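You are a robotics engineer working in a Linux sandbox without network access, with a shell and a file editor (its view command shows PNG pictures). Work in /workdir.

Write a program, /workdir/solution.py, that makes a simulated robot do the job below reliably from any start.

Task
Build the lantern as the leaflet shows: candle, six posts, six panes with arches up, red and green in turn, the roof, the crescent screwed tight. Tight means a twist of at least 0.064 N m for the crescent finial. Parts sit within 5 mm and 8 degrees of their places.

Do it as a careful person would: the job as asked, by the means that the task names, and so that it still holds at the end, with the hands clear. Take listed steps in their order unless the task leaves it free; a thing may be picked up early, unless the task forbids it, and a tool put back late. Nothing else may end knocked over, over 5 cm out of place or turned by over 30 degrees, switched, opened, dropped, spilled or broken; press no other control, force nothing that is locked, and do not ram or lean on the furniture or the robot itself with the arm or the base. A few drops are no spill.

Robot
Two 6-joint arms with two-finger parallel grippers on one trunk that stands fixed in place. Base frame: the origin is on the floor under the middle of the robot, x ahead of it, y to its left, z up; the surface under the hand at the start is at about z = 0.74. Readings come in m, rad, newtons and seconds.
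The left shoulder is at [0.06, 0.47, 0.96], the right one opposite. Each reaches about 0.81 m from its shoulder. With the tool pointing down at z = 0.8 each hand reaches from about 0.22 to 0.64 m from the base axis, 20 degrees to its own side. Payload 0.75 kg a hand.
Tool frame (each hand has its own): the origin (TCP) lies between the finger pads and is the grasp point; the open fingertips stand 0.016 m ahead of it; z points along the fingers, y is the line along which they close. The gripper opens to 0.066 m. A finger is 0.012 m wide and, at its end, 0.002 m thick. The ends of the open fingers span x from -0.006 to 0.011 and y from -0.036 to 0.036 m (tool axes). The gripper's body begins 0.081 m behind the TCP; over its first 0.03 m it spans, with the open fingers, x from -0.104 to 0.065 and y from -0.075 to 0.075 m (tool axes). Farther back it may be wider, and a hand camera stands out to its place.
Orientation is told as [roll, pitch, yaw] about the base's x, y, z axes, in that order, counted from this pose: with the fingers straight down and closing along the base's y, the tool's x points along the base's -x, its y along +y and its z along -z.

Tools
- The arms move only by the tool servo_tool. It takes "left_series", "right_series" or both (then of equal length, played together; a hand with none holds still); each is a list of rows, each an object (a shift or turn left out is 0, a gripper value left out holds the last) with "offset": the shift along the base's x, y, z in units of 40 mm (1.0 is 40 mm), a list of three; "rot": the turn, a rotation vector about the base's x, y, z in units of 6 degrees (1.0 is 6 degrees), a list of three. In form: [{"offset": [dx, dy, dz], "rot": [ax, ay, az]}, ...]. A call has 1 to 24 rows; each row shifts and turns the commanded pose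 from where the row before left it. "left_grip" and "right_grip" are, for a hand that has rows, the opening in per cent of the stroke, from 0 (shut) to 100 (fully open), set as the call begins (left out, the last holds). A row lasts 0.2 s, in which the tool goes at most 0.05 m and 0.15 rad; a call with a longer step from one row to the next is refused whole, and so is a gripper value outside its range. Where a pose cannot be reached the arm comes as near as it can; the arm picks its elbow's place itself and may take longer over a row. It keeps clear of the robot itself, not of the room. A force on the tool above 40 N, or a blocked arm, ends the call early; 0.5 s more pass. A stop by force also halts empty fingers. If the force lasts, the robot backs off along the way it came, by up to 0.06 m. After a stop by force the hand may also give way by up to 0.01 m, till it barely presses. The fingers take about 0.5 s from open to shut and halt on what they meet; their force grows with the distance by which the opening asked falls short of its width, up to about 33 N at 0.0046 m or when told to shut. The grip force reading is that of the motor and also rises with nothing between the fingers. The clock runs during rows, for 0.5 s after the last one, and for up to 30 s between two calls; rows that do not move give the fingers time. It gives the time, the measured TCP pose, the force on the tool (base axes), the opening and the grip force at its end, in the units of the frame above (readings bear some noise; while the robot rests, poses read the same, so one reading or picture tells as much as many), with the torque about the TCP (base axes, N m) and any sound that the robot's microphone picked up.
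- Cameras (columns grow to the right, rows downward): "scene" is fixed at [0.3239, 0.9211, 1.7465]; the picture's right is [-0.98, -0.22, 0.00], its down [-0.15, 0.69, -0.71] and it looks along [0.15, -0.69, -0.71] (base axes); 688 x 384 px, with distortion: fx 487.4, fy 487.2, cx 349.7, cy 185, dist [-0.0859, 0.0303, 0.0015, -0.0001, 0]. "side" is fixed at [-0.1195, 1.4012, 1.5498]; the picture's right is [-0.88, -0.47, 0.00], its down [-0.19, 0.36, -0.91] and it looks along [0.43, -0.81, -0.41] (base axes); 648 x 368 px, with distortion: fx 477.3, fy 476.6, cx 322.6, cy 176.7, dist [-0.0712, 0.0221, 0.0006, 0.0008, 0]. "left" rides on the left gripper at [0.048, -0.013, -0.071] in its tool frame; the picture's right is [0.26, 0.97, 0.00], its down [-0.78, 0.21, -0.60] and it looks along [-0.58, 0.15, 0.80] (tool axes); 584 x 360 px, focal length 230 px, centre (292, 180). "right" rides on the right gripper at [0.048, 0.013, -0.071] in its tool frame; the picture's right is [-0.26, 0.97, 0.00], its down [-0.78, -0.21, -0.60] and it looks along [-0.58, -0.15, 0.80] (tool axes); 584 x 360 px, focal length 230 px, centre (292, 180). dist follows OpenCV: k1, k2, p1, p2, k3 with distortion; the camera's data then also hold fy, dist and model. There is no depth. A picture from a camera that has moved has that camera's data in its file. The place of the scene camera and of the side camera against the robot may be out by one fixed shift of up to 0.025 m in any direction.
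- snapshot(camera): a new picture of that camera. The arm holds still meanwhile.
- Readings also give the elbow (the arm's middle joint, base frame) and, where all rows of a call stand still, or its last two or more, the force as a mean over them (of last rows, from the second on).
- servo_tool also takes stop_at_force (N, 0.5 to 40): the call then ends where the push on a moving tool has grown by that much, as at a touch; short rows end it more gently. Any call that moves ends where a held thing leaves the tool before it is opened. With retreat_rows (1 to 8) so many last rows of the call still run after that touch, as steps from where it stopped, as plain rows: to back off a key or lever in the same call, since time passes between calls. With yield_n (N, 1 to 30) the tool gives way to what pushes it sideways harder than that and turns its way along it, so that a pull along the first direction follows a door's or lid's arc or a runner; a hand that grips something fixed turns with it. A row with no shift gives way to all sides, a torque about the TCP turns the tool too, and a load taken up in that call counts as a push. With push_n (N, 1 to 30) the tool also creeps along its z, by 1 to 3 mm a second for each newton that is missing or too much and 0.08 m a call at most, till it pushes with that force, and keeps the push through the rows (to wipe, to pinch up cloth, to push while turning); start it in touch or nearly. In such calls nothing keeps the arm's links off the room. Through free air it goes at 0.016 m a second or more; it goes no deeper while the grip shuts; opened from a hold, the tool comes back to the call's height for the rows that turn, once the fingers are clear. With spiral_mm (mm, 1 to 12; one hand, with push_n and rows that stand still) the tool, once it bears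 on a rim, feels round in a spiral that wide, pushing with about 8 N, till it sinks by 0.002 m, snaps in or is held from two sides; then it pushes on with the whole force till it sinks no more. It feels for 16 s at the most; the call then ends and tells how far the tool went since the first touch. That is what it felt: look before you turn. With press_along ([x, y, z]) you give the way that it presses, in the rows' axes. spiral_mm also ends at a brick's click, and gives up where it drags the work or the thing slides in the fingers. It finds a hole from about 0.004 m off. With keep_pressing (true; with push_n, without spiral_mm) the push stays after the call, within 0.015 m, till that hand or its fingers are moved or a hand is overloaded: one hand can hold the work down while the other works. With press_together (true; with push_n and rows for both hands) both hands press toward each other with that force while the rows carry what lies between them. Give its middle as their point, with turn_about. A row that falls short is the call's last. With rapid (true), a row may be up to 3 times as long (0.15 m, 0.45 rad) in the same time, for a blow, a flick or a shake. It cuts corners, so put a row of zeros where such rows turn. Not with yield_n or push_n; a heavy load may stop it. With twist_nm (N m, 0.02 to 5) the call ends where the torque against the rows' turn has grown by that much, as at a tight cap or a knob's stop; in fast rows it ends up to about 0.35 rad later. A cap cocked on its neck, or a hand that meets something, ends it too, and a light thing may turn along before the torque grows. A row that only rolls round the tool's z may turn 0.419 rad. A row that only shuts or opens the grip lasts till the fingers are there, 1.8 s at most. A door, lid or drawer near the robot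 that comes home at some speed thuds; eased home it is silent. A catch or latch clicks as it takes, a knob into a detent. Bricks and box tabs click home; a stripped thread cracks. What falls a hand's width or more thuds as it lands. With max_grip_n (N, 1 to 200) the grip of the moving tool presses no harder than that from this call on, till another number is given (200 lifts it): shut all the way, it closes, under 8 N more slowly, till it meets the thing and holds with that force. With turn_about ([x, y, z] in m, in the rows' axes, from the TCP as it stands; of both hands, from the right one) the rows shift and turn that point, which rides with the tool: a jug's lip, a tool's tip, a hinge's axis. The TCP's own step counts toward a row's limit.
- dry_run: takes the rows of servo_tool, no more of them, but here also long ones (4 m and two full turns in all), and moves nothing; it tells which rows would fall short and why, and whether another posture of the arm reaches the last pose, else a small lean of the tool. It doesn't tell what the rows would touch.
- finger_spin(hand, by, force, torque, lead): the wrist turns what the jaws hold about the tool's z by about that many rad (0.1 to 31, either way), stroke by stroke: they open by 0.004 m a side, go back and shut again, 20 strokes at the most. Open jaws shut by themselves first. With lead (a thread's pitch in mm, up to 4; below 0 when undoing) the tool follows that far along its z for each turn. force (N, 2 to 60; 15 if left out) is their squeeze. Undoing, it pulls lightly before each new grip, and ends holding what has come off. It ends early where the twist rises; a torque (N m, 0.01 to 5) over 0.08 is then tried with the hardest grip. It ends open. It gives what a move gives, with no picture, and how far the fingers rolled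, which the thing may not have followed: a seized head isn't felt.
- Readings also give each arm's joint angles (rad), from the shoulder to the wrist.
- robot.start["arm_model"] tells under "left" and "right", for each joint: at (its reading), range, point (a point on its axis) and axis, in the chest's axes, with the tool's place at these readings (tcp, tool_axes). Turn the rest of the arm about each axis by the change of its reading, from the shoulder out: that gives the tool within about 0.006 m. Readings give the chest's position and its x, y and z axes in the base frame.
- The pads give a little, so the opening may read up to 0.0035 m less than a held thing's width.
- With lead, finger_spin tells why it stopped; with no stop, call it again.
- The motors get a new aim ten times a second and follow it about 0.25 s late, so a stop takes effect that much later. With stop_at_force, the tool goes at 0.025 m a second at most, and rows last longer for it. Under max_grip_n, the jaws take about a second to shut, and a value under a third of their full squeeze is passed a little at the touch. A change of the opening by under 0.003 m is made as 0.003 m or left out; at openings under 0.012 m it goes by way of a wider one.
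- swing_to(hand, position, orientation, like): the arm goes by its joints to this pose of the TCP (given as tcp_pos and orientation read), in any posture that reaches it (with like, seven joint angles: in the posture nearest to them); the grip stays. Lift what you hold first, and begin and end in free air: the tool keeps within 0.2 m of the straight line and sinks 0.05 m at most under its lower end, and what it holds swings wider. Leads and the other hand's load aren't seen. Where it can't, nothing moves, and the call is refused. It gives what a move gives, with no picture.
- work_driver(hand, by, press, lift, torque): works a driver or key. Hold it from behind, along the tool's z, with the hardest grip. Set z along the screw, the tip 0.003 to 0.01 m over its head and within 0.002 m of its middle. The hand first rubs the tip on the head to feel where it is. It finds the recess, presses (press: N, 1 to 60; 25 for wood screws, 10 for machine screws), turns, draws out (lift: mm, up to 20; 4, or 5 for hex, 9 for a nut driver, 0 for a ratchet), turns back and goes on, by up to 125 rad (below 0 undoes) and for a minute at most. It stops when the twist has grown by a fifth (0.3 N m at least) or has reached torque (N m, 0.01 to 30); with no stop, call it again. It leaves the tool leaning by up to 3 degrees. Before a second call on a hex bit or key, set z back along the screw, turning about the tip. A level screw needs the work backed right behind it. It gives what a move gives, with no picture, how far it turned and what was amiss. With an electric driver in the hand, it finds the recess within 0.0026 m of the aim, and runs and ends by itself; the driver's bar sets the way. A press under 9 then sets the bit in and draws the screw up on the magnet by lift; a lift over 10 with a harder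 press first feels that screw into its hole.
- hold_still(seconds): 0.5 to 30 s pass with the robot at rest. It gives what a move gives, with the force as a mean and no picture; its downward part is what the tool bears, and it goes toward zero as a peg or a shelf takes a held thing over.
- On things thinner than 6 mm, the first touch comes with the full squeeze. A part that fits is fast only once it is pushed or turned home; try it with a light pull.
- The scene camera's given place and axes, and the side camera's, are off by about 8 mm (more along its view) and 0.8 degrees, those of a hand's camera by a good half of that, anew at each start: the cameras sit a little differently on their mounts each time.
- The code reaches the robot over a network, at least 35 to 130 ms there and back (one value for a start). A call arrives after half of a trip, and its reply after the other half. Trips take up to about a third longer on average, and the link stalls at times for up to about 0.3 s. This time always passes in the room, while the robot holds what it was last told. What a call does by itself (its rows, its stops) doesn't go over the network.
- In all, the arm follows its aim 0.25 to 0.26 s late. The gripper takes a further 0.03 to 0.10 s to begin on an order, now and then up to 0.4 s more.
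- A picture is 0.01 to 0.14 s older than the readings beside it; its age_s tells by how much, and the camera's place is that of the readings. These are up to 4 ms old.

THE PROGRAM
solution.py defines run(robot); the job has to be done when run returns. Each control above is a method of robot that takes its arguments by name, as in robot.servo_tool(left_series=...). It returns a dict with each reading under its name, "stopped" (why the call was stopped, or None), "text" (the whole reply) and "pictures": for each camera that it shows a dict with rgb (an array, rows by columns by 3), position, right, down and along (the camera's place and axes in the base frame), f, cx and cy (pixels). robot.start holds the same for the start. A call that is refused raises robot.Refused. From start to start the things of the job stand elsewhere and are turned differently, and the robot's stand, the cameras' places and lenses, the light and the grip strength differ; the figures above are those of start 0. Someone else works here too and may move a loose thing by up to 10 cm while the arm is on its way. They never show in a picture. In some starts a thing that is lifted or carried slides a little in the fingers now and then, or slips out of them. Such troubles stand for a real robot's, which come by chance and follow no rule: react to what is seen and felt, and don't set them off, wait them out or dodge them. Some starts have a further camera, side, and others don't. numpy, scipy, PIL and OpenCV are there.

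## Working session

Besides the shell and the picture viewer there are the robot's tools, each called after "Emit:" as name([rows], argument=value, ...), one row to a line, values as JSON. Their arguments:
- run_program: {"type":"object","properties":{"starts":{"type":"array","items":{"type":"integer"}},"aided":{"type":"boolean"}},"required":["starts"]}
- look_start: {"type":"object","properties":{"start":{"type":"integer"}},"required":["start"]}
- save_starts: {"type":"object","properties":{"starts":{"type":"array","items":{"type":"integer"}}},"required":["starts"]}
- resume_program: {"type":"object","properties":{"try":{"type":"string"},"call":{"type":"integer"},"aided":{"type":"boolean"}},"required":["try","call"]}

Start 0 reads:
time_s: 0.0
left_tcp_pos: [0.3254, 0.1404, 1.0476]
left_orientation: [0.009, 0.007, -0.002]
left_ft_force: [-0.4, 0.5, 0.0]
left_moment: [0.04, 0.03, 0.02]
left_gripper_width: 0.066
left_grasp_force: 0.0
left_joint angles: [0.894, 0.227, 0.0, 1.316, 0.0, 1.611, 0.89]
left_elbow: [0.1389, 0.3721, 1.2391]
right_tcp_pos: [0.3347, -0.115, 1.0318]
right_orientation: [-0.011, 0.009, 0.002]
right_ft_force: [0.2, 0.0, -0.1]
right_moment: [-0.01, -0.02, -0.01]
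right_gripper_width: 0.066
right_grasp_force: 0.1
right_joint angles: [0.913, 0.323, 0.0, 1.229, 0.0, 1.604, 0.909]
right_elbow: [0.1531, -0.3499, 1.2259]
chest position: [-0.0, 0.0002, 0.9599]
chest axes: [[1.0, 0.0, 0.0], [0.0, 1.0, 0.0], [0.0, 0.0, 1.0]]
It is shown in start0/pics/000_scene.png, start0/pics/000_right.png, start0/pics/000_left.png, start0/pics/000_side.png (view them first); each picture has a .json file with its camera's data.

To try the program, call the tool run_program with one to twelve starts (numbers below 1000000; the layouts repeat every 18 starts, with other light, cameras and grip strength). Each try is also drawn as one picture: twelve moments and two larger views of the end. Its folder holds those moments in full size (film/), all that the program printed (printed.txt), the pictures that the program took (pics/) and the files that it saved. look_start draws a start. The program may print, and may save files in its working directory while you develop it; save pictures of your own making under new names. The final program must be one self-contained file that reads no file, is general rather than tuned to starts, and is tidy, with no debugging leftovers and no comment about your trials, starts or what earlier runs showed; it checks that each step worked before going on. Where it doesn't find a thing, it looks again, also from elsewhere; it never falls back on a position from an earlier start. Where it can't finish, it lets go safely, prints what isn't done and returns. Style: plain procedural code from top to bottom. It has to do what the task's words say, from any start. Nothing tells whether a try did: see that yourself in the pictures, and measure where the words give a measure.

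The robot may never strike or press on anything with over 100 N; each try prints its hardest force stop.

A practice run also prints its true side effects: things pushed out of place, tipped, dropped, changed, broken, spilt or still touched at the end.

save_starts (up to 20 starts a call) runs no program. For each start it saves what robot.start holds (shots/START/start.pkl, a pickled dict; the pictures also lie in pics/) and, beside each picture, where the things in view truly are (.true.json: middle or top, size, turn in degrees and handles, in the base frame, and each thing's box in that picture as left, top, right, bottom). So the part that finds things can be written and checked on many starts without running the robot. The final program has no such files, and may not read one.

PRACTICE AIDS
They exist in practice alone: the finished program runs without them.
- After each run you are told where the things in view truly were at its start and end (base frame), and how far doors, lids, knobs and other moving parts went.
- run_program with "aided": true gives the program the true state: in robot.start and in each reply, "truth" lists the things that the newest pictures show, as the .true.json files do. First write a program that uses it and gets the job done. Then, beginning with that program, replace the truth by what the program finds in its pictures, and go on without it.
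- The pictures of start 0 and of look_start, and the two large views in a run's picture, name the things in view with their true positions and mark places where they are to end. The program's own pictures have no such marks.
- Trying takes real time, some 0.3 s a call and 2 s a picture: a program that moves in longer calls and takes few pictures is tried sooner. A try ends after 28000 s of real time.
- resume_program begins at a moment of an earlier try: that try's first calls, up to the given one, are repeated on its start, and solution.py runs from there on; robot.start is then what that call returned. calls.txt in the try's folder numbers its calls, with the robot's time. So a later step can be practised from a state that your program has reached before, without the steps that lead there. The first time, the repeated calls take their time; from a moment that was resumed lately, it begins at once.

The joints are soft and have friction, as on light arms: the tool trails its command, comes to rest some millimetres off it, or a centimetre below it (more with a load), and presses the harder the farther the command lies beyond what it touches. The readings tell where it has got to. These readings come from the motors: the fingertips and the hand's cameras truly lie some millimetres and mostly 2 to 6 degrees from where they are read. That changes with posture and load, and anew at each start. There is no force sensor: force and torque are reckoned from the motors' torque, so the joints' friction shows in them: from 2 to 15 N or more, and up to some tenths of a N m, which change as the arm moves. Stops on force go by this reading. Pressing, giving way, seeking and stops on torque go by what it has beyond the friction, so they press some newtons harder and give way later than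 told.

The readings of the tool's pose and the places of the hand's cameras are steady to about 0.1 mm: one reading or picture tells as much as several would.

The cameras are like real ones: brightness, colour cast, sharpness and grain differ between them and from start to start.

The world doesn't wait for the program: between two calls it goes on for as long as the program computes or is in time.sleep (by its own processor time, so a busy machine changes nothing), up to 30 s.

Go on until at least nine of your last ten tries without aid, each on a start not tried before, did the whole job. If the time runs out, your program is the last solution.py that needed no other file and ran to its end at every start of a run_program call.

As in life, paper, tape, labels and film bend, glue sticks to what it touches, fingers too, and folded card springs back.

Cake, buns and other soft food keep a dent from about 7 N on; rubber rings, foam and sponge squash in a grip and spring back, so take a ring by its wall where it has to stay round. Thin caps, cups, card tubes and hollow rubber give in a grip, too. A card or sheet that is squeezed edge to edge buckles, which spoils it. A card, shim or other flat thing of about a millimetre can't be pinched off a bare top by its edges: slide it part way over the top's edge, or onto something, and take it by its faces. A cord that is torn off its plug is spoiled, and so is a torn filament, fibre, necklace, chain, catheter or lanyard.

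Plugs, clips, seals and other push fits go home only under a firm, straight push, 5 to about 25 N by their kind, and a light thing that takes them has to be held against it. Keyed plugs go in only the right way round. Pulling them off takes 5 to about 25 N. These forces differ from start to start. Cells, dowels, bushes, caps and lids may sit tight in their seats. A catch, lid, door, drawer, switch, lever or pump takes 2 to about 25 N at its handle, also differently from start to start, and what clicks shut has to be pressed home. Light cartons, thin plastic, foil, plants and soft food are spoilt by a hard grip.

```bash
cd /workdir; ls -laR . | head -50; cat start0/pics/*.json; nproc; free -g; python3 -V
```

```text
.:
total 16
drwxr-xr-x  4 agent agent 4096 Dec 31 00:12 .
drwxr-xr-x 22 root  root  4096 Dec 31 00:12 ..
drwxr-xr-x  2 agent agent 4096 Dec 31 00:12 pics
drwxr-xr-x  3 agent agent 4096 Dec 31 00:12 start0

./pics:
total 8
drwxr-xr-x 2 agent agent 4096 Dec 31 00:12 .
drwxr-xr-x 4 agent agent 4096 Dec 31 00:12 ..

./start0:
total 12
drwxr-xr-x 3 agent agent 4096 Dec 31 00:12 .
drwxr-xr-x 4 agent agent 4096 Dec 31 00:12 ..
drwxr-xr-x 2 agent agent 4096 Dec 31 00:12 pics

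./start0/pics:
total 1424
drwxr-xr-x 2 agent agent   4096 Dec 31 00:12 .
drwxr-xr-x 3 agent agent   4096 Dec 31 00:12 ..
-rw-r--r-- 1 agent agent    195 Jan  1  1970 000_left.json
-rw-r--r-- 1 agent agent 369909 Jan  1  1970 000_left.png
-rw-r--r-- 1 agent agent    198 Jan  1  1970 000_right.json
-rw-r--r-- 1 agent agent 275637 Jan  1  1970 000_right.png
-rw-r--r-- 1 agent agent    277 Jan  1  1970 000_scene.json
-rw-r--r-- 1 agent agent 417618 Jan  1  1970 000_scene.png
-rw-r--r-- 1 agent agent    275 Jan  1  1970 000_side.json
-rw-r--r-- 1 agent agent 362039 Jan  1  1970 000_side.png
{"position": [0.2788, 0.1266, 1.1186], "right": [-0.2545, 0.967, 0.01], "down": [0.7807, 0.1993, 0.5923], "along": [0.5708, 0.1586, -0.8056], "f": 229.5, "cx": 292.0, "cy": 180.0, "age_s": 0.018}{"position": [0.286, -0.1023, 1.103], "right": [0.2547, 0.9669, -0.013], "down": [0.7814, -0.1978, 0.5919], "along": [0.5698, -0.1608, -0.8059], "f": 229.5, "cx": 292.0, "cy": 180.0, "age_s": 0.035}{"position": [0.3239, 0.9211, 1.7465], "right": [-0.976, -0.2176, 0.0], "down": [-0.1542, 0.6919, -0.7053], "along": [0.1534, -0.6884, -0.7089], "f": 487.4, "cx": 349.7, "cy": 185.0, "fy": 487.2, "dist": [-0.0859, 0.0303, 0.0015, -0.0001, 0], "model": "radial", "age_s": 0.055}{"position": [-0.1195, 1.4012, 1.5498], "right": [-0.8832, -0.469, 0.0], "down": [-0.1912, 0.36, -0.9132], "along": [0.4283, -0.8065, -0.4076], "f": 477.3, "cx": 322.6, "cy": 176.7, "fy": 476.6, "dist": [-0.0712, 0.0221, 0.0006, 0.0008, 0], "model": "radial", "age_s": 0.084}2
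               total        used        free      shared  buff/cache   available
Mem:               3           0           3           0           0           3
Swap:              0           0           0
Python 3.13.15
```

View /workdir/start0/pics/000_scene.png

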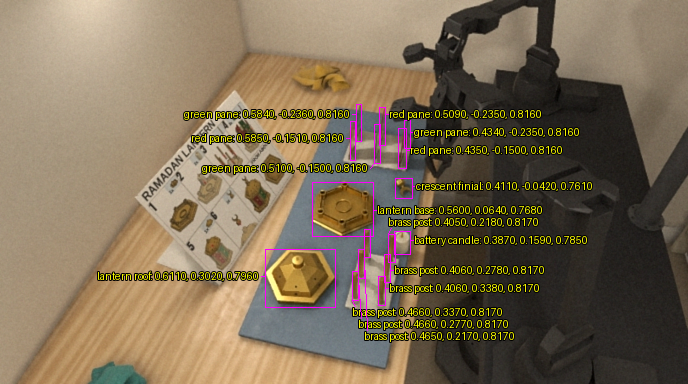

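View /workdir/start0/pics/000_right.png

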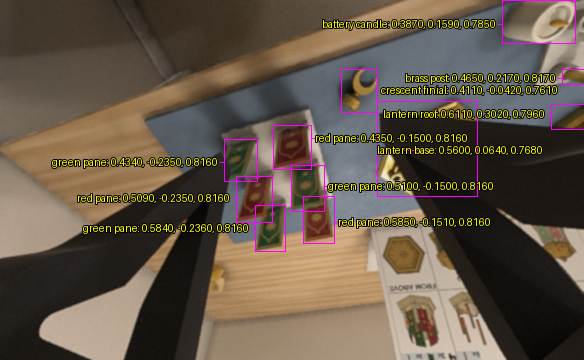

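View /workdir/start0/pics/000_left.png

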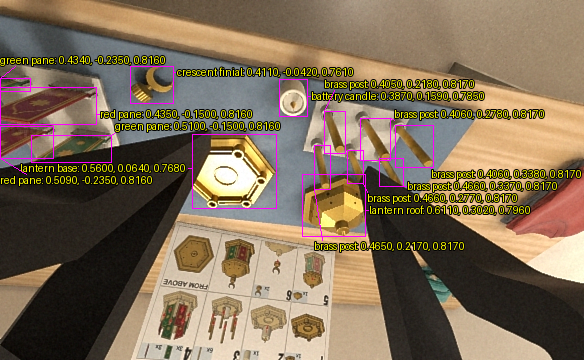

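View /workdir/start0/pics/000_side.png

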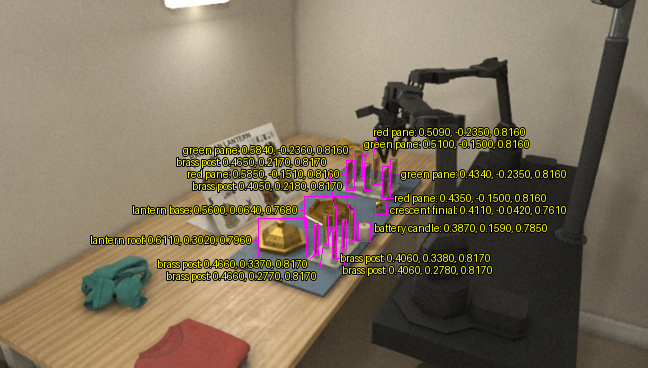

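Emit:
save_starts(starts=[0,1,2,3,4,5,6,7,8,9,10,11,12,13,14,15,16,17])

```text
shots/0: start.pkl, pics/000_scene.true.json, pics/000_right.true.json, pics/000_left.true.json, pics/000_side.true.json
shots/1: start.pkl, pics/000_scene.true.json, pics/000_right.true.json, pics/000_left.true.json, pics/000_side.true.json
shots/2: start.pkl, pics/000_scene.true.json, pics/000_right.true.json, pics/000_left.true.json, pics/000_side.true.json
shots/3: start.pkl, pics/000_scene.true.json, pics/000_right.true.json, pics/000_left.true.json, pics/000_side.true.json
shots/4: start.pkl, pics/000_scene.true.json, pics/000_right.true.json, pics/000_left.true.json, pics/000_side.true.json
shots/5: start.pkl, pics/000_scene.true.json, pics/000_right.true.json, pics/000_left.true.json, pics/000_side.true.json
shots/6: start.pkl, pics/000_scene.true.json, pics/000_right.true.json, pics/000_left.true.json, pics/000_side.true.json
shots/7: start.pkl, pics/000_scene.true.json, pics/000_right.true.json, pics/000_left.true.json, pics/000_side.true.json
shots/8: start.pkl, pics/000_scene.true.json, pics/000_right.true.json, pics/000_left.true.json, pics/000_side.true.json
shots/9: start.pkl, pics/000_scene.true.json, pics/000_right.true.json, pics/000_left.true.json, pics/000_side.true.json
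shots/10: start.pkl, pics/000_scene.true.json, pics/000_right.true.json, pics/000_left.true.json, pics/000_side.true.json
shots/11: start.pkl, pics/000_scene.true.json, pics/000_right.true.json, pics/000_left.true.json, pics/000_side.true.json
shots/12: start.pkl, pics/000_scene.true.json, pics/000_right.true.json, pics/000_left.true.json, pics/000_side.true.json
shots/13: start.pkl, pics/000_scene.true.json, pics/000_right.true.json, pics/000_left.true.json, pics/000_side.true.json
shots/14: start.pkl, pics/000_scene.true.json, pics/000_right.true.json, pics/000_left.true.json, pics/000_side.true.json
shots/15: start.pkl, pics/000_scene.true.json, pics/000_right.true.json, pics/000_left.true.json, pics/000_side.true.json
shots/16: start.pkl, pics/000_scene.true.json, pics/000_right.true.json, pics/000_left.true.json, pics/000_side.true.json
shots/17: start.pkl, pics/000_scene.true.json, pics/000_right.true.json, pics/000_left.true.json, pics/000_side.true.json
```

```bash
cd /workdir; ls -R shots/0; cat shots/0/pics/000_scene.true.json; python3 -c "
import pickle,pprint
s=pickle.load(open('shots/0/start.pkl','rb'))
for k,v in s.items():
    if k=='pictures':
        for c,p in v.items(): print(c,{a:(b.shape if hasattr(b,'shape') else b) for a,b in p.items()})
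    else: print(k, ':', end=' '); pprint.pprint(v,width=200)
"; pip list 2>/dev/null; which gcc g++ cc clang
```

```text
shots/0:
pics
start.pkl

shots/0/pics:
000_left.json
000_left.png
000_left.true.json
000_right.json
000_right.png
000_right.true.json
000_scene.json
000_scene.png
000_scene.true.json
000_side.json
000_side.png
000_side.true.json
{"time_s": 0.0, "things": [{"name": "lantern base", "centre": [0.56, 0.064, 0.768], "size": [0.188, 0.163, 0.032], "yaw": -80.0, "tilt": 0, "foot_top_z": [0.752, 0.784], "box": [312, 182, 373, 236]}, {"name": "battery candle", "centre": [0.387, 0.159, 0.785], "size": [0.038, 0.038, 0.066], "yaw": -122.0, "tilt": 0, "foot_top_z": [0.752, 0.818], "box": [394, 231, 410, 254]}, {"name": "brass post", "centre": [0.406, 0.338, 0.817], "size": [0.012, 0.012, 0.115], "yaw": -91.0, "tilt": 0, "foot_top_z": [0.76, 0.875], "box": [378, 276, 385, 305]}, {"name": "red pane", "centre": [0.435, -0.15, 0.816], "size": [0.047, 0.003, 0.112], "yaw": -91.0, "tilt": 2, "foot_top_z": [0.76, 0.872], "box": [398, 128, 406, 168]}, {"name": "brass post", "centre": [0.406, 0.278, 0.817], "size": [0.012, 0.012, 0.115], "yaw": -91.0, "tilt": 0, "foot_top_z": [0.76, 0.875], "box": [384, 254, 390, 282]}, {"name": "green pane", "centre": [0.51, -0.15, 0.816], "size": [0.047, 0.003, 0.112], "yaw": -91.0, "tilt": 2, "foot_top_z": [0.76, 0.872], "box": [374, 124, 380, 163]}, {"name": "brass post", "centre": [0.405, 0.218, 0.817], "size": [0.012, 0.012, 0.115], "yaw": -91.0, "tilt": 0, "foot_top_z": [0.76, 0.875], "box": [388, 234, 395, 262]}, {"name": "red pane", "centre": [0.585, -0.151, 0.816], "size": [0.047, 0.003, 0.112], "yaw": -91.0, "tilt": 2, "foot_top_z": [0.76, 0.872], "box": [350, 121, 355, 160]}, {"name": "brass post", "centre": [0.466, 0.337, 0.817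], "size": [0.012, 0.012, 0.115], "yaw": -91.0, "tilt": 0, "foot_top_z": [0.76, 0.875], "box": [352, 271, 358, 300]}, {"name": "green pane", "centre": [0.434, -0.235, 0.816], "size": [0.047, 0.003, 0.112], "yaw": -91.0, "tilt": 2, "foot_top_z": [0.76, 0.872], "box": [404, 120, 410, 148]}, {"name": "brass post", "centre": [0.466, 0.277, 0.817], "size": [0.012, 0.012, 0.115], "yaw": -91.0, "tilt": 0, "foot_top_z": [0.76, 0.875], "box": [358, 249, 364, 278]}, {"name": "red pane", "centre": [0.509, -0.235, 0.816], "size": [0.047, 0.003, 0.112], "yaw": -91.0, "tilt": 2, "foot_top_z": [0.76, 0.872], "box": [379, 107, 385, 145]}, {"name": "brass post", "centre": [0.465, 0.217, 0.817], "size": [0.012, 0.012, 0.115], "yaw": -91.0, "tilt": 0, "foot_top_z": [0.76, 0.875], "box": [364, 229, 370, 257]}, {"name": "green pane", "centre": [0.584, -0.236, 0.816], "size": [0.047, 0.003, 0.112], "yaw": -91.0, "tilt": 2, "foot_top_z": [0.76, 0.872], "box": [356, 104, 361, 141]}, {"name": "lantern roof", "centre": [0.611, 0.302, 0.796], "size": [0.169, 0.146, 0.088], "yaw": 69.0, "tilt": 0, "foot_top_z": [0.752, 0.84], "box": [265, 249, 335, 307]}, {"name": "crescent finial", "centre": [0.411, -0.042, 0.761], "size": [0.034, 0.027, 0.054], "yaw": -140.0, "tilt": 107, "foot_top_z": [0.741, 0.782], "box": [395, 178, 412, 198]}]}stopped : None
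text : ('time_s: 0.0\n'
 'left_tcp_pos: [0.3254, 0.1404, 1.0476]\n'
 'left_orientation: [0.009, 0.007, -0.002]\n'
 'left_ft_force: [-0.4, 0.5, 0.0]\n'
 'left_moment: [0.04, 0.03, 0.02]\n'
 'left_gripper_width: 0.066\n'
 'left_grasp_force: 0.0\n'
 'left_joint angles: [0.894, 0.227, 0.0, 1.316, 0.0, 1.611, 0.89]\n'
 'left_elbow: [0.1389, 0.3721, 1.2391]\n'
 'right_tcp_pos: [0.3347, -0.115, 1.0318]\n'
 'right_orientation: [-0.011, 0.009, 0.002]\n'
 'right_ft_force: [0.2, 0.0, -0.1]\n'
 'right_moment: [-0.01, -0.02, -0.01]\n'
 'right_gripper_width: 0.066\n'
 'right_grasp_force: 0.1\n'
 'right_joint angles: [0.913, 0.323, 0.0, 1.229, 0.0, 1.604, 0.909]\n'
 'right_elbow: [0.1531, -0.3499, 1.2259]\n'
 'chest position: [-0.0, 0.0002, 0.9599]\n'
 'chest axes: [[1.0, 0.0, 0.0], [0.0, 1.0, 0.0], [0.0, 0.0, 1.0]]')
time_s : 0.0
left_tcp_pos : [0.3254, 0.1404, 1.0476]
left_orientation : [0.009, 0.007, -0.002]
left_ft_force : [-0.4, 0.5, 0.0]
left_moment : [0.04, 0.03, 0.02]
left_gripper_width : 0.066
left_grasp_force : 0.0
left_joint angles : [0.894, 0.227, 0.0, 1.316, 0.0, 1.611, 0.89]
left_elbow : [0.1389, 0.3721, 1.2391]
right_tcp_pos : [0.3347, -0.115, 1.0318]
right_orientation : [-0.011, 0.009, 0.002]
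right_ft_force : [0.2, 0.0, -0.1]
right_moment : [-0.01, -0.02, -0.01]
right_gripper_width : 0.066
right_grasp_force : 0.1
right_joint angles : [0.913, 0.323, 0.0, 1.229, 0.0, 1.604, 0.909]
right_elbow : [0.1531, -0.3499, 1.2259]
chest position : [-0.0, 0.0002, 0.9599]
chest axes : [[1.0, 0.0, 0.0], [0.0, 1.0, 0.0], [0.0, 0.0, 1.0]]
scene {'position': (3,), 'right': (3,), 'down': (3,), 'along': (3,), 'f': 487.4, 'cx': 349.7, 'cy': 185.0, 'fy': 487.2, 'dist': (5,), 'model': 'radial', 'age_s': 0.055, 'rgb': (384, 688, 3)}
right {'position': (3,), 'right': (3,), 'down': (3,), 'along': (3,), 'f': 229.5, 'cx': 292.0, 'cy': 180.0, 'age_s': 0.035, 'rgb': (360, 584, 3)}
left {'position': (3,), 'right': (3,), 'down': (3,), 'along': (3,), 'f': 229.5, 'cx': 292.0, 'cy': 180.0, 'age_s': 0.018, 'rgb': (360, 584, 3)}
side {'position': (3,), 'right': (3,), 'down': (3,), 'along': (3,), 'f': 477.3, 'cx': 322.6, 'cy': 176.7, 'fy': 476.6, 'dist': (5,), 'model': 'radial', 'age_s': 0.084, 'rgb': (368, 648, 3)}
arm_model : {'left': {'at': [0.89308, 0.22689, 0.00017, 1.3158, 0.00017, 1.61059, 0.89082],
          'axis': [[0.0, 0.0, -1.0], [0.779, 0.627, 0.0], [0.0, 0.0, 0.0], [0.779, 0.627, 0.0], [-0.6268, 0.7787, -0.028], [0.779, 0.627, -0.0002], [0.0075, -0.009, 0.9999]],
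          'point': [[0.06, 0.47, -0.048], [0.06, 0.47, 0.0], [0.06, 0.47, 0.0], [0.1387, 0.3722, 0.2789], [0.2641, 0.2165, 0.2845], [0.3267, 0.1386, 0.2873], [0.326, 0.1396, 0.1826]],
          'range': [[-3.05433, 3.05433], [-1.81514, 1.22173], [0.0, 0.0], [0.03491, 3.10669], [-3.05433, 3.05433], [-1.8326, 2.19911], [-3.05433, 3.05433]],
          'slides': [False, False, False, False, False, False, False],
          'tcp': [0.3253, 0.1404, 0.0876],
          'tool_axes': [[-1.0, 0.0014, 0.0067], [0.0014, 1.0, 0.009], [-0.0067, 0.009, -0.9999]]},
 'right': {'at': [0.91228, 0.32254, 0.0, 1.22854, 0.0007, 1.60413, 0.90984],
           'axis': [[0.0, 0.0, 1.0], [-0.7909, 0.612, 0.0], [0.0, 0.0, 0.0], [-0.7909, 0.612, 0.0], [0.6119, 0.7907, 0.0198], [-0.7909, 0.612, 0.0008], [-0.0089, -0.0102, -0.9999]],
           'point': [[0.06, -0.47, -0.0481], [0.06, -0.47, 0.0], [0.06, -0.47, 0.0], [0.1528, -0.3501, 0.2657], [0.2751, -0.192, 0.2696], [0.3363, -0.1129, 0.2716], [0.3354, -0.114, 0.1668]],
           'range': [[-3.05433, 3.05433], [-1.81514, 1.22173], [0.0, 0.0], [0.03491, 3.10669], [-3.05433, 3.05433], [-1.8326, 2.19911], [-3.05433, 3.05433]],
           'slides': [False, False, False, False, False, False, False],
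           'tcp': [0.3346, -0.1149, 0.0719],
           'tool_axes': [[-1.0, -0.0016, 0.0081], [-0.0017, 0.9999, -0.0102], [-0.0081, -0.0102, -0.9999]]}}which: no gcc in (/usr/local/sbin:/usr/local/bin:/usr/sbin:/usr/bin:/sbin:/bin)
which: no g++ in (/usr/local/sbin:/usr/local/bin:/usr/sbin:/usr/bin:/sbin:/bin)
which: no cc in (/usr/local/sbin:/usr/local/bin:/usr/sbin:/usr/bin:/sbin:/bin)
which: no clang in (/usr/local/sbin:/usr/local/bin:/usr/sbin:/usr/bin:/sbin:/bin)
```

```bash
cd /workdir; python3 -c "
import numpy, scipy, cv2, PIL; print(numpy.__version__, scipy.__version__, cv2.__version__, PIL.__version__)
try:
    import matplotlib; print('mpl')
except Exception as e: print(e)
"
python3 - <<'E'
import json,pickle,numpy as np,cv2,glob
for i in range(18):
    s=pickle.load(open(f'shots/{i}/start.pkl','rb'))
    th={}
    for f in glob.glob(f'shots/{i}/pics/*.true.json'):
        for t in json.load(open(f))['things']:
            th[(t['name'],tuple(t['centre']))]=t
    print('---',i,list(s['pictures']), s['pictures']['scene']['position'], s['left_tcp_pos'], s['right_tcp_pos'])
    for n in ['lantern base','battery candle','lantern roof','crescent finial']:
        for k,t in th.items():
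            if k[0]==n: print('  ',n,t['centre'],t['size'],t['yaw'],t['tilt'],t['foot_top_z'])
    for n in ['brass post','red pane','green pane']:
        L=[t for k,t in th.items() if k[0]==n]
        print('  ',n,[t['centre'][:2] for t in L],L[0]['centre'][2],L[0]['size'],[t['yaw'] for t in L],L[0]['tilt'])
    print('  other',set(k[0] for k in th)-{'lantern base','battery candle','lantern roof','crescent finial','brass post','red pane','green pane'})
ims=[cv2.imread(f'shots/{i}/pics/000_scene.png') for i in range(18)]
print([im.shape for im in ims])
E
```

```text
2.3.5 1.16.1 4.12.0 12.3.0
No module named 'matplotlib'
--- 0 ['scene', 'right', 'left', 'side'] [0.3239 0.9211 1.7465] [0.3254, 0.1404, 1.0476] [0.3347, -0.115, 1.0318]
   lantern base [0.56, 0.064, 0.768] [0.188, 0.163, 0.032] -80.0 0 [0.752, 0.784]
   battery candle [0.387, 0.159, 0.785] [0.038, 0.038, 0.066] -122.0 0 [0.752, 0.818]
   lantern roof [0.611, 0.302, 0.796] [0.169, 0.146, 0.088] 69.0 0 [0.752, 0.84]
   crescent finial [0.411, -0.042, 0.761] [0.034, 0.027, 0.054] -140.0 107 [0.741, 0.782]
   brass post [[0.406, 0.338], [0.406, 0.278], [0.405, 0.218], [0.466, 0.337], [0.466, 0.277], [0.465, 0.217]] 0.817 [0.012, 0.012, 0.115] [-91.0, -91.0, -91.0, -91.0, -91.0, -91.0] 0
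   red pane [[0.435, -0.15], [0.585, -0.151], [0.509, -0.235]] 0.816 [0.047, 0.003, 0.112] [-91.0, -91.0, -91.0] 2
   green pane [[0.51, -0.15], [0.434, -0.235], [0.584, -0.236]] 0.816 [0.047, 0.003, 0.112] [-91.0, -91.0, -91.0] 2
  other set()
--- 1 ['scene', 'right', 'left', 'side'] [0.3898 0.8582 1.4847] [0.3139, 0.1643, 1.0744] [0.3494, -0.0537, 0.9973]
   lantern base [0.533, 0.114, 0.768] [0.188, 0.163, 0.032] -93.0 0 [0.752, 0.784]
   battery candle [0.349, 0.169, 0.785] [0.038, 0.038, 0.066] -36.0 0 [0.752, 0.818]
   lantern roof [0.568, 0.461, 0.796] [0.169, 0.146, 0.088] -20.0 0 [0.752, 0.84]
   crescent finial [0.585, -0.048, 0.761] [0.034, 0.027, 0.054] -117.0 107 [0.741, 0.782]
   brass post [[0.371, 0.412], [0.368, 0.352], [0.366, 0.292], [0.431, 0.409], [0.428, 0.349], [0.425, 0.289]] 0.817 [0.012, 0.012, 0.115] [-93.0, -93.0, -93.0, -93.0, -93.0, -93.0] 0
   red pane [[0.382, -0.077], [0.532, -0.084], [0.454, -0.165]] 0.816 [0.047, 0.003, 0.112] [-93.0, -93.0, -93.0] 2
   green pane [[0.457, -0.08], [0.379, -0.162], [0.528, -0.168]] 0.816 [0.047, 0.003, 0.112] [-93.0, -93.0, -93.0] 2
  other set()
--- 2 ['scene', 'right', 'left', 'side'] [-0.0331  1.0806  1.5918] [0.381, 0.1722, 0.9662] [0.33, -0.128, 1.0028]
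   lantern base [0.546, 0.086, 0.768] [0.188, 0.163, 0.032] -87.0 0 [0.752, 0.784]
   battery candle [0.328, 0.202, 0.785] [0.038, 0.038, 0.066] 64.0 0 [0.752, 0.818]
   lantern roof [0.505, 0.394, 0.796] [0.169, 0.146, 0.088] 70.0 0 [0.752, 0.84]
   crescent finial [0.577, -0.133, 0.761] [0.034, 0.027, 0.054] -154.0 107 [0.74, 0.782]
   brass post [[0.311, 0.401], [0.309, 0.341], [0.306, 0.281], [0.371, 0.399], [0.369, 0.339], [0.366, 0.279]] 0.817 [0.012, 0.012, 0.115] [-92.0, -92.0, -92.0, -92.0, -92.0, -92.0] 0
   red pane [[0.326, -0.087], [0.476, -0.093], [0.397, -0.175]] 0.816 [0.047, 0.003, 0.112] [-92.0, -92.0, -92.0] 2
   green pane [[0.401, -0.09], [0.323, -0.172], [0.472, -0.178]] 0.816 [0.047, 0.003, 0.112] [-92.0, -92.0, -92.0] 2
  other set()
--- 3 ['scene', 'right', 'left', 'side'] [ 0.9026 -0.1079  1.6006] [0.3406, 0.0984, 1.0451] [0.3714, -0.1926, 1.0096]
   lantern base [0.483, -0.008, 0.768] [0.188, 0.163, 0.032] -91.0 0 [0.752, 0.784]
   battery candle [0.309, 0.048, 0.785] [0.038, 0.038, 0.066] 37.0 0 [0.752, 0.818]
   lantern roof [0.544, 0.173, 0.796] [0.169, 0.146, 0.088] -180.0 0 [0.752, 0.84]
   crescent finial [0.412, -0.135, 0.761] [0.034, 0.027, 0.054] 14.0 107 [0.741, 0.782]
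   brass post [[0.312, 0.284], [0.311, 0.224], [0.31, 0.164], [0.372, 0.284], [0.371, 0.224], [0.37, 0.164]] 0.817 [0.012, 0.012, 0.115] [-91.0, -91.0, -91.0, -91.0, -91.0, -91.0] 0
   red pane [[0.339, -0.203], [0.489, -0.205], [0.413, -0.289]] 0.816 [0.047, 0.003, 0.112] [-91.0, -91.0, -91.0] 2
   green pane [[0.414, -0.204], [0.338, -0.288], [0.488, -0.29]] 0.816 [0.047, 0.003, 0.112] [-91.0, -91.0, -91.0] 2
  other set()
--- 4 ['scene', 'right', 'left', 'side'] [ 0.7368 -0.386   1.6292] [0.3346, 0.1161, 1.008] [0.3178, -0.1567, 1.0663]
   lantern base [0.551, 0.004, 0.768] [0.188, 0.163, 0.032] 154.0 0 [0.752, 0.784]
   battery candle [0.382, 0.103, 0.785] [0.038, 0.038, 0.066] 132.0 0 [0.752, 0.818]
   lantern roof [0.536, 0.334, 0.796] [0.169, 0.146, 0.088] -78.0 0 [0.752, 0.84]
   crescent finial [0.353, -0.07, 0.761] [0.034, 0.027, 0.054] -177.0 107 [0.741, 0.782]
   brass post [[0.334, 0.328], [0.334, 0.268], [0.334, 0.208], [0.394, 0.328], [0.394, 0.268], [0.394, 0.208]] 0.817 [0.012, 0.012, 0.115] [-90.0, -90.0, -90.0, -90.0, -90.0, -90.0] 0
   red pane [[0.367, -0.16], [0.517, -0.16], [0.442, -0.245]] 0.816 [0.047, 0.003, 0.112] [-90.0, -90.0, -90.0] 2
   green pane [[0.442, -0.16], [0.367, -0.245], [0.517, -0.245]] 0.816 [0.047, 0.003, 0.112] [-90.0, -90.0, -90.0] 2
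  other set()
--- 5 ['scene', 'right', 'left', 'side'] [0.4809 0.7569 1.3292] [0.3262, 0.1384, 1.0263] [0.3756, -0.1839, 0.9934]
   lantern base [0.528, 0.005, 0.768] [0.188, 0.163, 0.032] -177.0 0 [0.752, 0.784]
   battery candle [0.381, 0.125, 0.785] [0.038, 0.038, 0.066] 152.0 0 [0.752, 0.818]
   lantern roof [0.547, 0.25, 0.796] [0.169, 0.146, 0.088] 97.0 0 [0.752, 0.84]
   crescent finial [0.351, -0.035, 0.761] [0.034, 0.027, 0.054] 48.0 107 [0.741, 0.782]
   brass post [[0.345, 0.34], [0.345, 0.28], [0.345, 0.22], [0.405, 0.34], [0.405, 0.28], [0.405, 0.22]] 0.817 [0.012, 0.012, 0.115] [-90.0, -90.0, -90.0, -90.0, -90.0, -90.0] 0
   red pane [[0.378, -0.148], [0.528, -0.147], [0.453, -0.233]] 0.816 [0.047, 0.003, 0.112] [-90.0, -90.0, -90.0] 2
   green pane [[0.453, -0.148], [0.378, -0.233], [0.528, -0.232]] 0.816 [0.047, 0.003, 0.112] [-90.0, -90.0, -90.0] 2
  other set()
--- 6 ['scene', 'right', 'left', 'side'] [0.2418 0.7252 1.4414] [0.3338, 0.1193, 1.0423] [0.3653, -0.2034, 1.0034]
   lantern base [0.546, 0.03, 0.768] [0.188, 0.163, 0.032] 41.0 0 [0.752, 0.784]
   battery candle [0.318, 0.094, 0.785] [0.038, 0.038, 0.066] -89.0 0 [0.752, 0.818]
   lantern roof [0.574, 0.325, 0.796] [0.169, 0.146, 0.088] -179.0 0 [0.752, 0.84]
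   crescent finial [0.595, -0.136, 0.761] [0.034, 0.027, 0.054] -57.0 107 [0.741, 0.782]
   brass post [[0.345, 0.322], [0.345, 0.262], [0.345, 0.202], [0.405, 0.323], [0.405, 0.263], [0.405, 0.203]] 0.817 [0.012, 0.012, 0.115] [-90.0, -90.0, -90.0, -90.0, -90.0, -90.0] 0
   red pane [[0.38, -0.165], [0.53, -0.164], [0.455, -0.25]] 0.816 [0.047, 0.003, 0.112] [-90.0, -90.0, -90.0] 2
   green pane [[0.455, -0.165], [0.38, -0.25], [0.53, -0.249]] 0.816 [0.047, 0.003, 0.112] [-90.0, -90.0, -90.0] 2
  other set()
--- 7 ['scene', 'right', 'left', 'side'] [ 0.7519 -0.4495  1.5463] [0.3423, 0.0888, 1.0262] [0.2637, -0.1211, 1.0822]
   lantern base [0.472, -0.009, 0.768] [0.188, 0.163, 0.032] -90.0 0 [0.752, 0.784]
   battery candle [0.278, 0.038, 0.785] [0.038, 0.038, 0.066] -101.0 0 [0.752, 0.818]
   lantern roof [0.533, 0.205, 0.796] [0.169, 0.146, 0.088] 100.0 0 [0.752, 0.84]
   crescent finial [0.339, -0.109, 0.761] [0.034, 0.027, 0.054] -47.0 107 [0.741, 0.782]
   brass post [[0.297, 0.28], [0.297, 0.22], [0.297, 0.16], [0.357, 0.28], [0.357, 0.22], [0.357, 0.16]] 0.817 [0.012, 0.012, 0.115] [-90.0, -90.0, -90.0, -90.0, -90.0, -90.0] 0
   red pane [[0.33, -0.207], [0.48, -0.207], [0.405, -0.292]] 0.816 [0.047, 0.003, 0.112] [-90.0, -90.0, -90.0] 2
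   green pane [[0.405, -0.207], [0.33, -0.292], [0.48, -0.292]] 0.816 [0.047, 0.003, 0.112] [-90.0, -90.0, -90.0] 2
  other set()
--- 8 ['scene', 'right', 'left', 'side'] [0.9331 0.6683 1.4083] [0.3896, 0.1516, 0.966] [0.3231, -0.1456, 1.0515]
   lantern base [0.537, 0.007, 0.768] [0.188, 0.163, 0.032] 47.0 0 [0.752, 0.784]
   battery candle [0.384, 0.357, 0.785] [0.038, 0.038, 0.066] -16.0 0 [0.752, 0.818]
   lantern roof [0.564, 0.326, 0.796] [0.169, 0.146, 0.088] 19.0 0 [0.752, 0.84]
   crescent finial [0.586, -0.22, 0.761] [0.034, 0.027, 0.054] 178.0 107 [0.741, 0.782]
   brass post [[0.336, 0.296], [0.337, 0.236], [0.337, 0.176], [0.396, 0.297], [0.397, 0.237], [0.397, 0.177]] 0.817 [0.012, 0.012, 0.115] [-89.0, -89.0, -89.0, -89.0, -89.0, -89.0] 0
   red pane [[0.374, -0.191], [0.524, -0.189], [0.45, -0.275]] 0.816 [0.047, 0.003, 0.112] [-89.0, -89.0, -89.0] 2
   green pane [[0.449, -0.19], [0.375, -0.276], [0.525, -0.274]] 0.816 [0.047, 0.003, 0.112] [-89.0, -89.0, -89.0] 2
  other set()
--- 9 ['scene', 'right', 'left', 'side'] [ 0.8643 -0.2451  1.5881] [0.3186, 0.156, 1.0722] [0.3317, -0.1234, 1.0258]
   lantern base [0.475, 0.027, 0.768] [0.188, 0.163, 0.032] -90.0 0 [0.752, 0.784]
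   battery candle [0.361, 0.122, 0.785] [0.038, 0.038, 0.066] -178.0 0 [0.752, 0.818]
   lantern roof [0.481, 0.287, 0.796] [0.169, 0.146, 0.088] -180.0 0 [0.752, 0.84]
   crescent finial [0.401, -0.098, 0.761] [0.034, 0.027, 0.054] -168.0 107 [0.741, 0.782]
   brass post [[0.302, 0.318], [0.302, 0.258], [0.301, 0.198], [0.362, 0.318], [0.362, 0.258], [0.361, 0.198]] 0.817 [0.012, 0.012, 0.115] [-90.0, -90.0, -90.0, -90.0, -90.0, -90.0] 0
   red pane [[0.332, -0.17], [0.482, -0.171], [0.406, -0.255]] 0.816 [0.047, 0.003, 0.112] [-90.0, -90.0, -90.0] 2
   green pane [[0.407, -0.17], [0.331, -0.255], [0.481, -0.256]] 0.816 [0.047, 0.003, 0.112] [-90.0, -90.0, -90.0] 2
  other set()
--- 10 ['scene', 'right', 'left', 'side'] [ 0.8603 -0.4755  1.3821] [0.3152, 0.1621, 1.0615] [0.2851, -0.0519, 1.0397]
   lantern base [0.49, 0.054, 0.768] [0.188, 0.163, 0.032] 165.0 0 [0.752, 0.784]
   battery candle [0.273, 0.184, 0.785] [0.038, 0.038, 0.066] -42.0 0 [0.752, 0.818]
   lantern roof [0.548, 0.421, 0.796] [0.169, 0.146, 0.088] 17.0 0 [0.752, 0.84]
   crescent finial [0.32, 0.035, 0.779] [0.034, 0.027, 0.054] -91.0 0 [0.752, 0.806]
   brass post [[0.303, 0.385], [0.303, 0.325], [0.302, 0.265], [0.363, 0.384], [0.363, 0.324], [0.362, 0.264]] 0.817 [0.012, 0.012, 0.115] [-91.0, -91.0, -91.0, -91.0, -91.0, -91.0] 0
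   red pane [[0.332, -0.103], [0.482, -0.104], [0.406, -0.189]] 0.816 [0.047, 0.003, 0.112] [-91.0, -91.0, -91.0] 2
   green pane [[0.407, -0.104], [0.331, -0.188], [0.481, -0.189]] 0.816 [0.047, 0.003, 0.112] [-91.0, -91.0, -91.0] 2
  other set()
--- 11 ['scene', 'right', 'left', 'side'] [0.8257 0.8593 1.8326] [0.3167, 0.1596, 1.0323] [0.2735, -0.0973, 1.0721]
   lantern base [0.591, 0.056, 0.768] [0.188, 0.163, 0.032] -2.0 0 [0.752, 0.784]
   battery candle [0.376, 0.158, 0.785] [0.038, 0.038, 0.066] 103.0 0 [0.752, 0.818]
   lantern roof [0.61, 0.286, 0.796] [0.169, 0.146, 0.088] 119.0 0 [0.752, 0.84]
   crescent finial [0.423, -0.004, 0.761] [0.034, 0.027, 0.054] 86.0 107 [0.741, 0.782]
   brass post [[0.395, 0.39], [0.395, 0.33], [0.395, 0.27], [0.455, 0.39], [0.455, 0.33], [0.455, 0.27]] 0.817 [0.012, 0.012, 0.115] [-90.0, -90.0, -90.0, -90.0, -90.0, -90.0] 0
   red pane [[0.428, -0.098], [0.578, -0.097], [0.503, -0.183]] 0.816 [0.047, 0.003, 0.112] [-90.0, -90.0, -90.0] 2
   green pane [[0.503, -0.098], [0.428, -0.183], [0.578, -0.182]] 0.816 [0.047, 0.003, 0.112] [-90.0, -90.0, -90.0] 2
  other set()
--- 12 ['scene', 'right', 'left', 'side'] [ 0.9233 -0.1632  1.645 ] [0.3238, 0.1439, 1.0439] [0.3133, -0.1655, 1.0714]
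   lantern base [0.521, 0.031, 0.768] [0.188, 0.163, 0.032] -88.0 0 [0.752, 0.784]
   battery candle [0.384, 0.126, 0.785] [0.038, 0.038, 0.066] 83.0 0 [0.752, 0.818]
   lantern roof [0.566, 0.256, 0.796] [0.169, 0.146, 0.088] 155.0 0 [0.752, 0.84]
   crescent finial [0.473, -0.106, 0.761] [0.034, 0.027, 0.054] -30.0 107 [0.741, 0.782]
   brass post [[0.336, 0.315], [0.338, 0.255], [0.34, 0.195], [0.396, 0.317], [0.398, 0.257], [0.4, 0.197]] 0.817 [0.012, 0.012, 0.115] [-88.0, -88.0, -88.0, -88.0, -88.0, -88.0] 0
   red pane [[0.387, -0.171], [0.537, -0.166], [0.465, -0.254]] 0.816 [0.047, 0.003, 0.112] [-88.0, -88.0, -88.0] 2
   green pane [[0.462, -0.169], [0.39, -0.256], [0.54, -0.251]] 0.816 [0.047, 0.003, 0.112] [-88.0, -88.0, -88.0] 2
  other set()
--- 13 ['scene', 'right', 'left', 'side'] [0.9578 0.5069 1.4118] [0.3368, 0.1082, 0.9892] [0.3634, -0.208, 1.0516]
   lantern base [0.528, 0.03, 0.768] [0.188, 0.163, 0.032] -91.0 0 [0.752, 0.784]
   battery candle [0.331, 0.082, 0.785] [0.038, 0.038, 0.066] 68.0 0 [0.752, 0.818]
   lantern roof [0.588, 0.247, 0.796] [0.169, 0.146, 0.088] -96.0 0 [0.752, 0.84]
   crescent finial [0.386, -0.092, 0.761] [0.034, 0.027, 0.054] 161.0 107 [0.741, 0.782]
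   brass post [[0.36, 0.324], [0.359, 0.264], [0.357, 0.204], [0.42, 0.323], [0.419, 0.263], [0.417, 0.203]] 0.817 [0.012, 0.012, 0.115] [-91.0, -91.0, -91.0, -91.0, -91.0, -91.0] 0
   red pane [[0.382, -0.164], [0.532, -0.168], [0.455, -0.251]] 0.816 [0.047, 0.003, 0.112] [-91.0, -91.0, -91.0] 2
   green pane [[0.457, -0.166], [0.38, -0.249], [0.53, -0.253]] 0.816 [0.047, 0.003, 0.112] [-91.0, -91.0, -91.0] 2
  other set()
--- 14 ['scene', 'right', 'left', 'side'] [ 0.3813 -0.515   1.6062] [0.2716, 0.1031, 1.0815] [0.3373, -0.1089, 1.0149]
   lantern base [0.497, 0.015, 0.768] [0.188, 0.163, 0.032] -1.0 0 [0.752, 0.784]
   battery candle [0.367, 0.134, 0.785] [0.038, 0.038, 0.066] 157.0 0 [0.752, 0.818]
   lantern roof [0.563, 0.284, 0.796] [0.169, 0.146, 0.088] -91.0 0 [0.752, 0.84]
   crescent finial [0.371, -0.011, 0.779] [0.034, 0.027, 0.054] -91.0 0 [0.752, 0.806]
   brass post [[0.359, 0.339], [0.358, 0.279], [0.356, 0.219], [0.419, 0.338], [0.418, 0.278], [0.416, 0.218]] 0.817 [0.012, 0.012, 0.115] [-91.0, -91.0, -91.0, -91.0, -91.0, -91.0] 0
   red pane [[0.381, -0.149], [0.531, -0.153], [0.454, -0.236]] 0.816 [0.047, 0.003, 0.112] [-91.0, -91.0, -91.0] 2
   green pane [[0.456, -0.151], [0.379, -0.234], [0.529, -0.238]] 0.816 [0.047, 0.003, 0.112] [-91.0, -91.0, -91.0] 2
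  other set()
--- 15 ['scene', 'right', 'left', 'side'] [ 0.8862 -0.2165  1.6313] [0.3246, 0.1418, 1.0207] [0.3257, -0.1383, 1.0038]
   lantern base [0.506, 0.006, 0.768] [0.188, 0.163, 0.032] -22.0 0 [0.752, 0.784]
   battery candle [0.341, 0.101, 0.785] [0.038, 0.038, 0.066] 35.0 0 [0.752, 0.818]
   lantern roof [0.569, 0.255, 0.796] [0.169, 0.146, 0.088] -132.0 0 [0.752, 0.84]
   crescent finial [0.347, -0.097, 0.761] [0.034, 0.027, 0.054] 144.0 107 [0.741, 0.782]
   brass post [[0.342, 0.307], [0.342, 0.247], [0.341, 0.187], [0.402, 0.307], [0.402, 0.247], [0.401, 0.187]] 0.817 [0.012, 0.012, 0.115] [-90.0, -90.0, -90.0, -90.0, -90.0, -90.0] 0
   red pane [[0.373, -0.181], [0.523, -0.181], [0.448, -0.266]] 0.816 [0.047, 0.003, 0.112] [-90.0, -90.0, -90.0] 2
   green pane [[0.448, -0.181], [0.373, -0.266], [0.523, -0.266]] 0.816 [0.047, 0.003, 0.112] [-90.0, -90.0, -90.0] 2
  other set()
--- 16 ['scene', 'right', 'left', 'side'] [ 0.8761 -0.3174  1.5481] [0.3437, 0.0849, 1.019] [0.3646, -0.2573, 1.0755]
   lantern base [0.504, -0.021, 0.768] [0.188, 0.163, 0.032] -146.0 0 [0.752, 0.784]
   battery candle [0.332, 0.062, 0.785] [0.038, 0.038, 0.066] 95.0 0 [0.752, 0.818]
   lantern roof [0.511, 0.277, 0.796] [0.169, 0.146, 0.088] -151.0 0 [0.752, 0.84]
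   crescent finial [0.542, -0.18, 0.761] [0.034, 0.027, 0.054] -3.0 107 [0.741, 0.782]
   brass post [[0.289, 0.286], [0.29, 0.226], [0.291, 0.166], [0.349, 0.287], [0.35, 0.227], [0.351, 0.167]] 0.817 [0.012, 0.012, 0.115] [-89.0, -89.0, -89.0, -89.0, -89.0, -89.0] 0
   red pane [[0.333, -0.201], [0.482, -0.198], [0.409, -0.284]] 0.816 [0.047, 0.003, 0.112] [-89.0, -89.0, -89.0] 2
   green pane [[0.408, -0.199], [0.334, -0.286], [0.484, -0.282]] 0.816 [0.047, 0.003, 0.112] [-89.0, -89.0, -89.0] 2
  other set()
--- 17 ['scene', 'right', 'left', 'side'] [0.2041 0.7809 1.3488] [0.3322, 0.1215, 1.045] [0.314, -0.1648, 1.0442]
   lantern base [0.589, 0.039, 0.768] [0.188, 0.163, 0.032] -93.0 0 [0.752, 0.784]
   battery candle [0.365, 0.075, 0.785] [0.038, 0.038, 0.066] -57.0 0 [0.752, 0.818]
   lantern roof [0.629, 0.341, 0.796] [0.169, 0.146, 0.088] 2.0 0 [0.752, 0.84]
   crescent finial [0.479, -0.098, 0.761] [0.034, 0.027, 0.054] 153.0 107 [0.741, 0.782]
   brass post [[0.407, 0.321], [0.405, 0.261], [0.403, 0.201], [0.467, 0.319], [0.465, 0.259], [0.463, 0.199]] 0.817 [0.012, 0.012, 0.115] [-92.0, -92.0, -92.0, -92.0, -92.0, -92.0] 0
   red pane [[0.424, -0.167], [0.574, -0.172], [0.496, -0.254]] 0.816 [0.047, 0.003, 0.112] [-92.0, -92.0, -92.0] 2
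   green pane [[0.499, -0.169], [0.421, -0.252], [0.571, -0.257]] 0.816 [0.047, 0.003, 0.112] [-92.0, -92.0, -92.0] 2
  other set()
[(384, 688, 3), (384, 688, 3), (384, 688, 3), (384, 688, 3), (384, 688, 3), (384, 688, 3), (384, 688, 3), (384, 688, 3), (384, 688, 3), (384, 688, 3), (384, 688, 3), (384, 688, 3), (384, 688, 3), (384, 688, 3), (384, 688, 3), (384, 688, 3), (384, 688, 3), (384, 688, 3)]
```

```bash
cd /workdir; mkdir -p tmp; python3 - <<'E'
import cv2,numpy as np
for cam in ['scene','left','right']:
  for h in range(2):
    ims=[cv2.imread(f'shots/{i}/pics/000_{cam}.png') for i in range(9*h,9*h+9)]
    for i,im in enumerate(ims): cv2.putText(im,str(i+9*h),(5,25),0,0.8,(0,0,255),2)
    g=np.vstack([np.hstack(ims[3*r:3*r+3]) for r in range(3)])
    cv2.imwrite(f'tmp/g_{cam}{h}.png',g)
E
```

```text
(no output)
```

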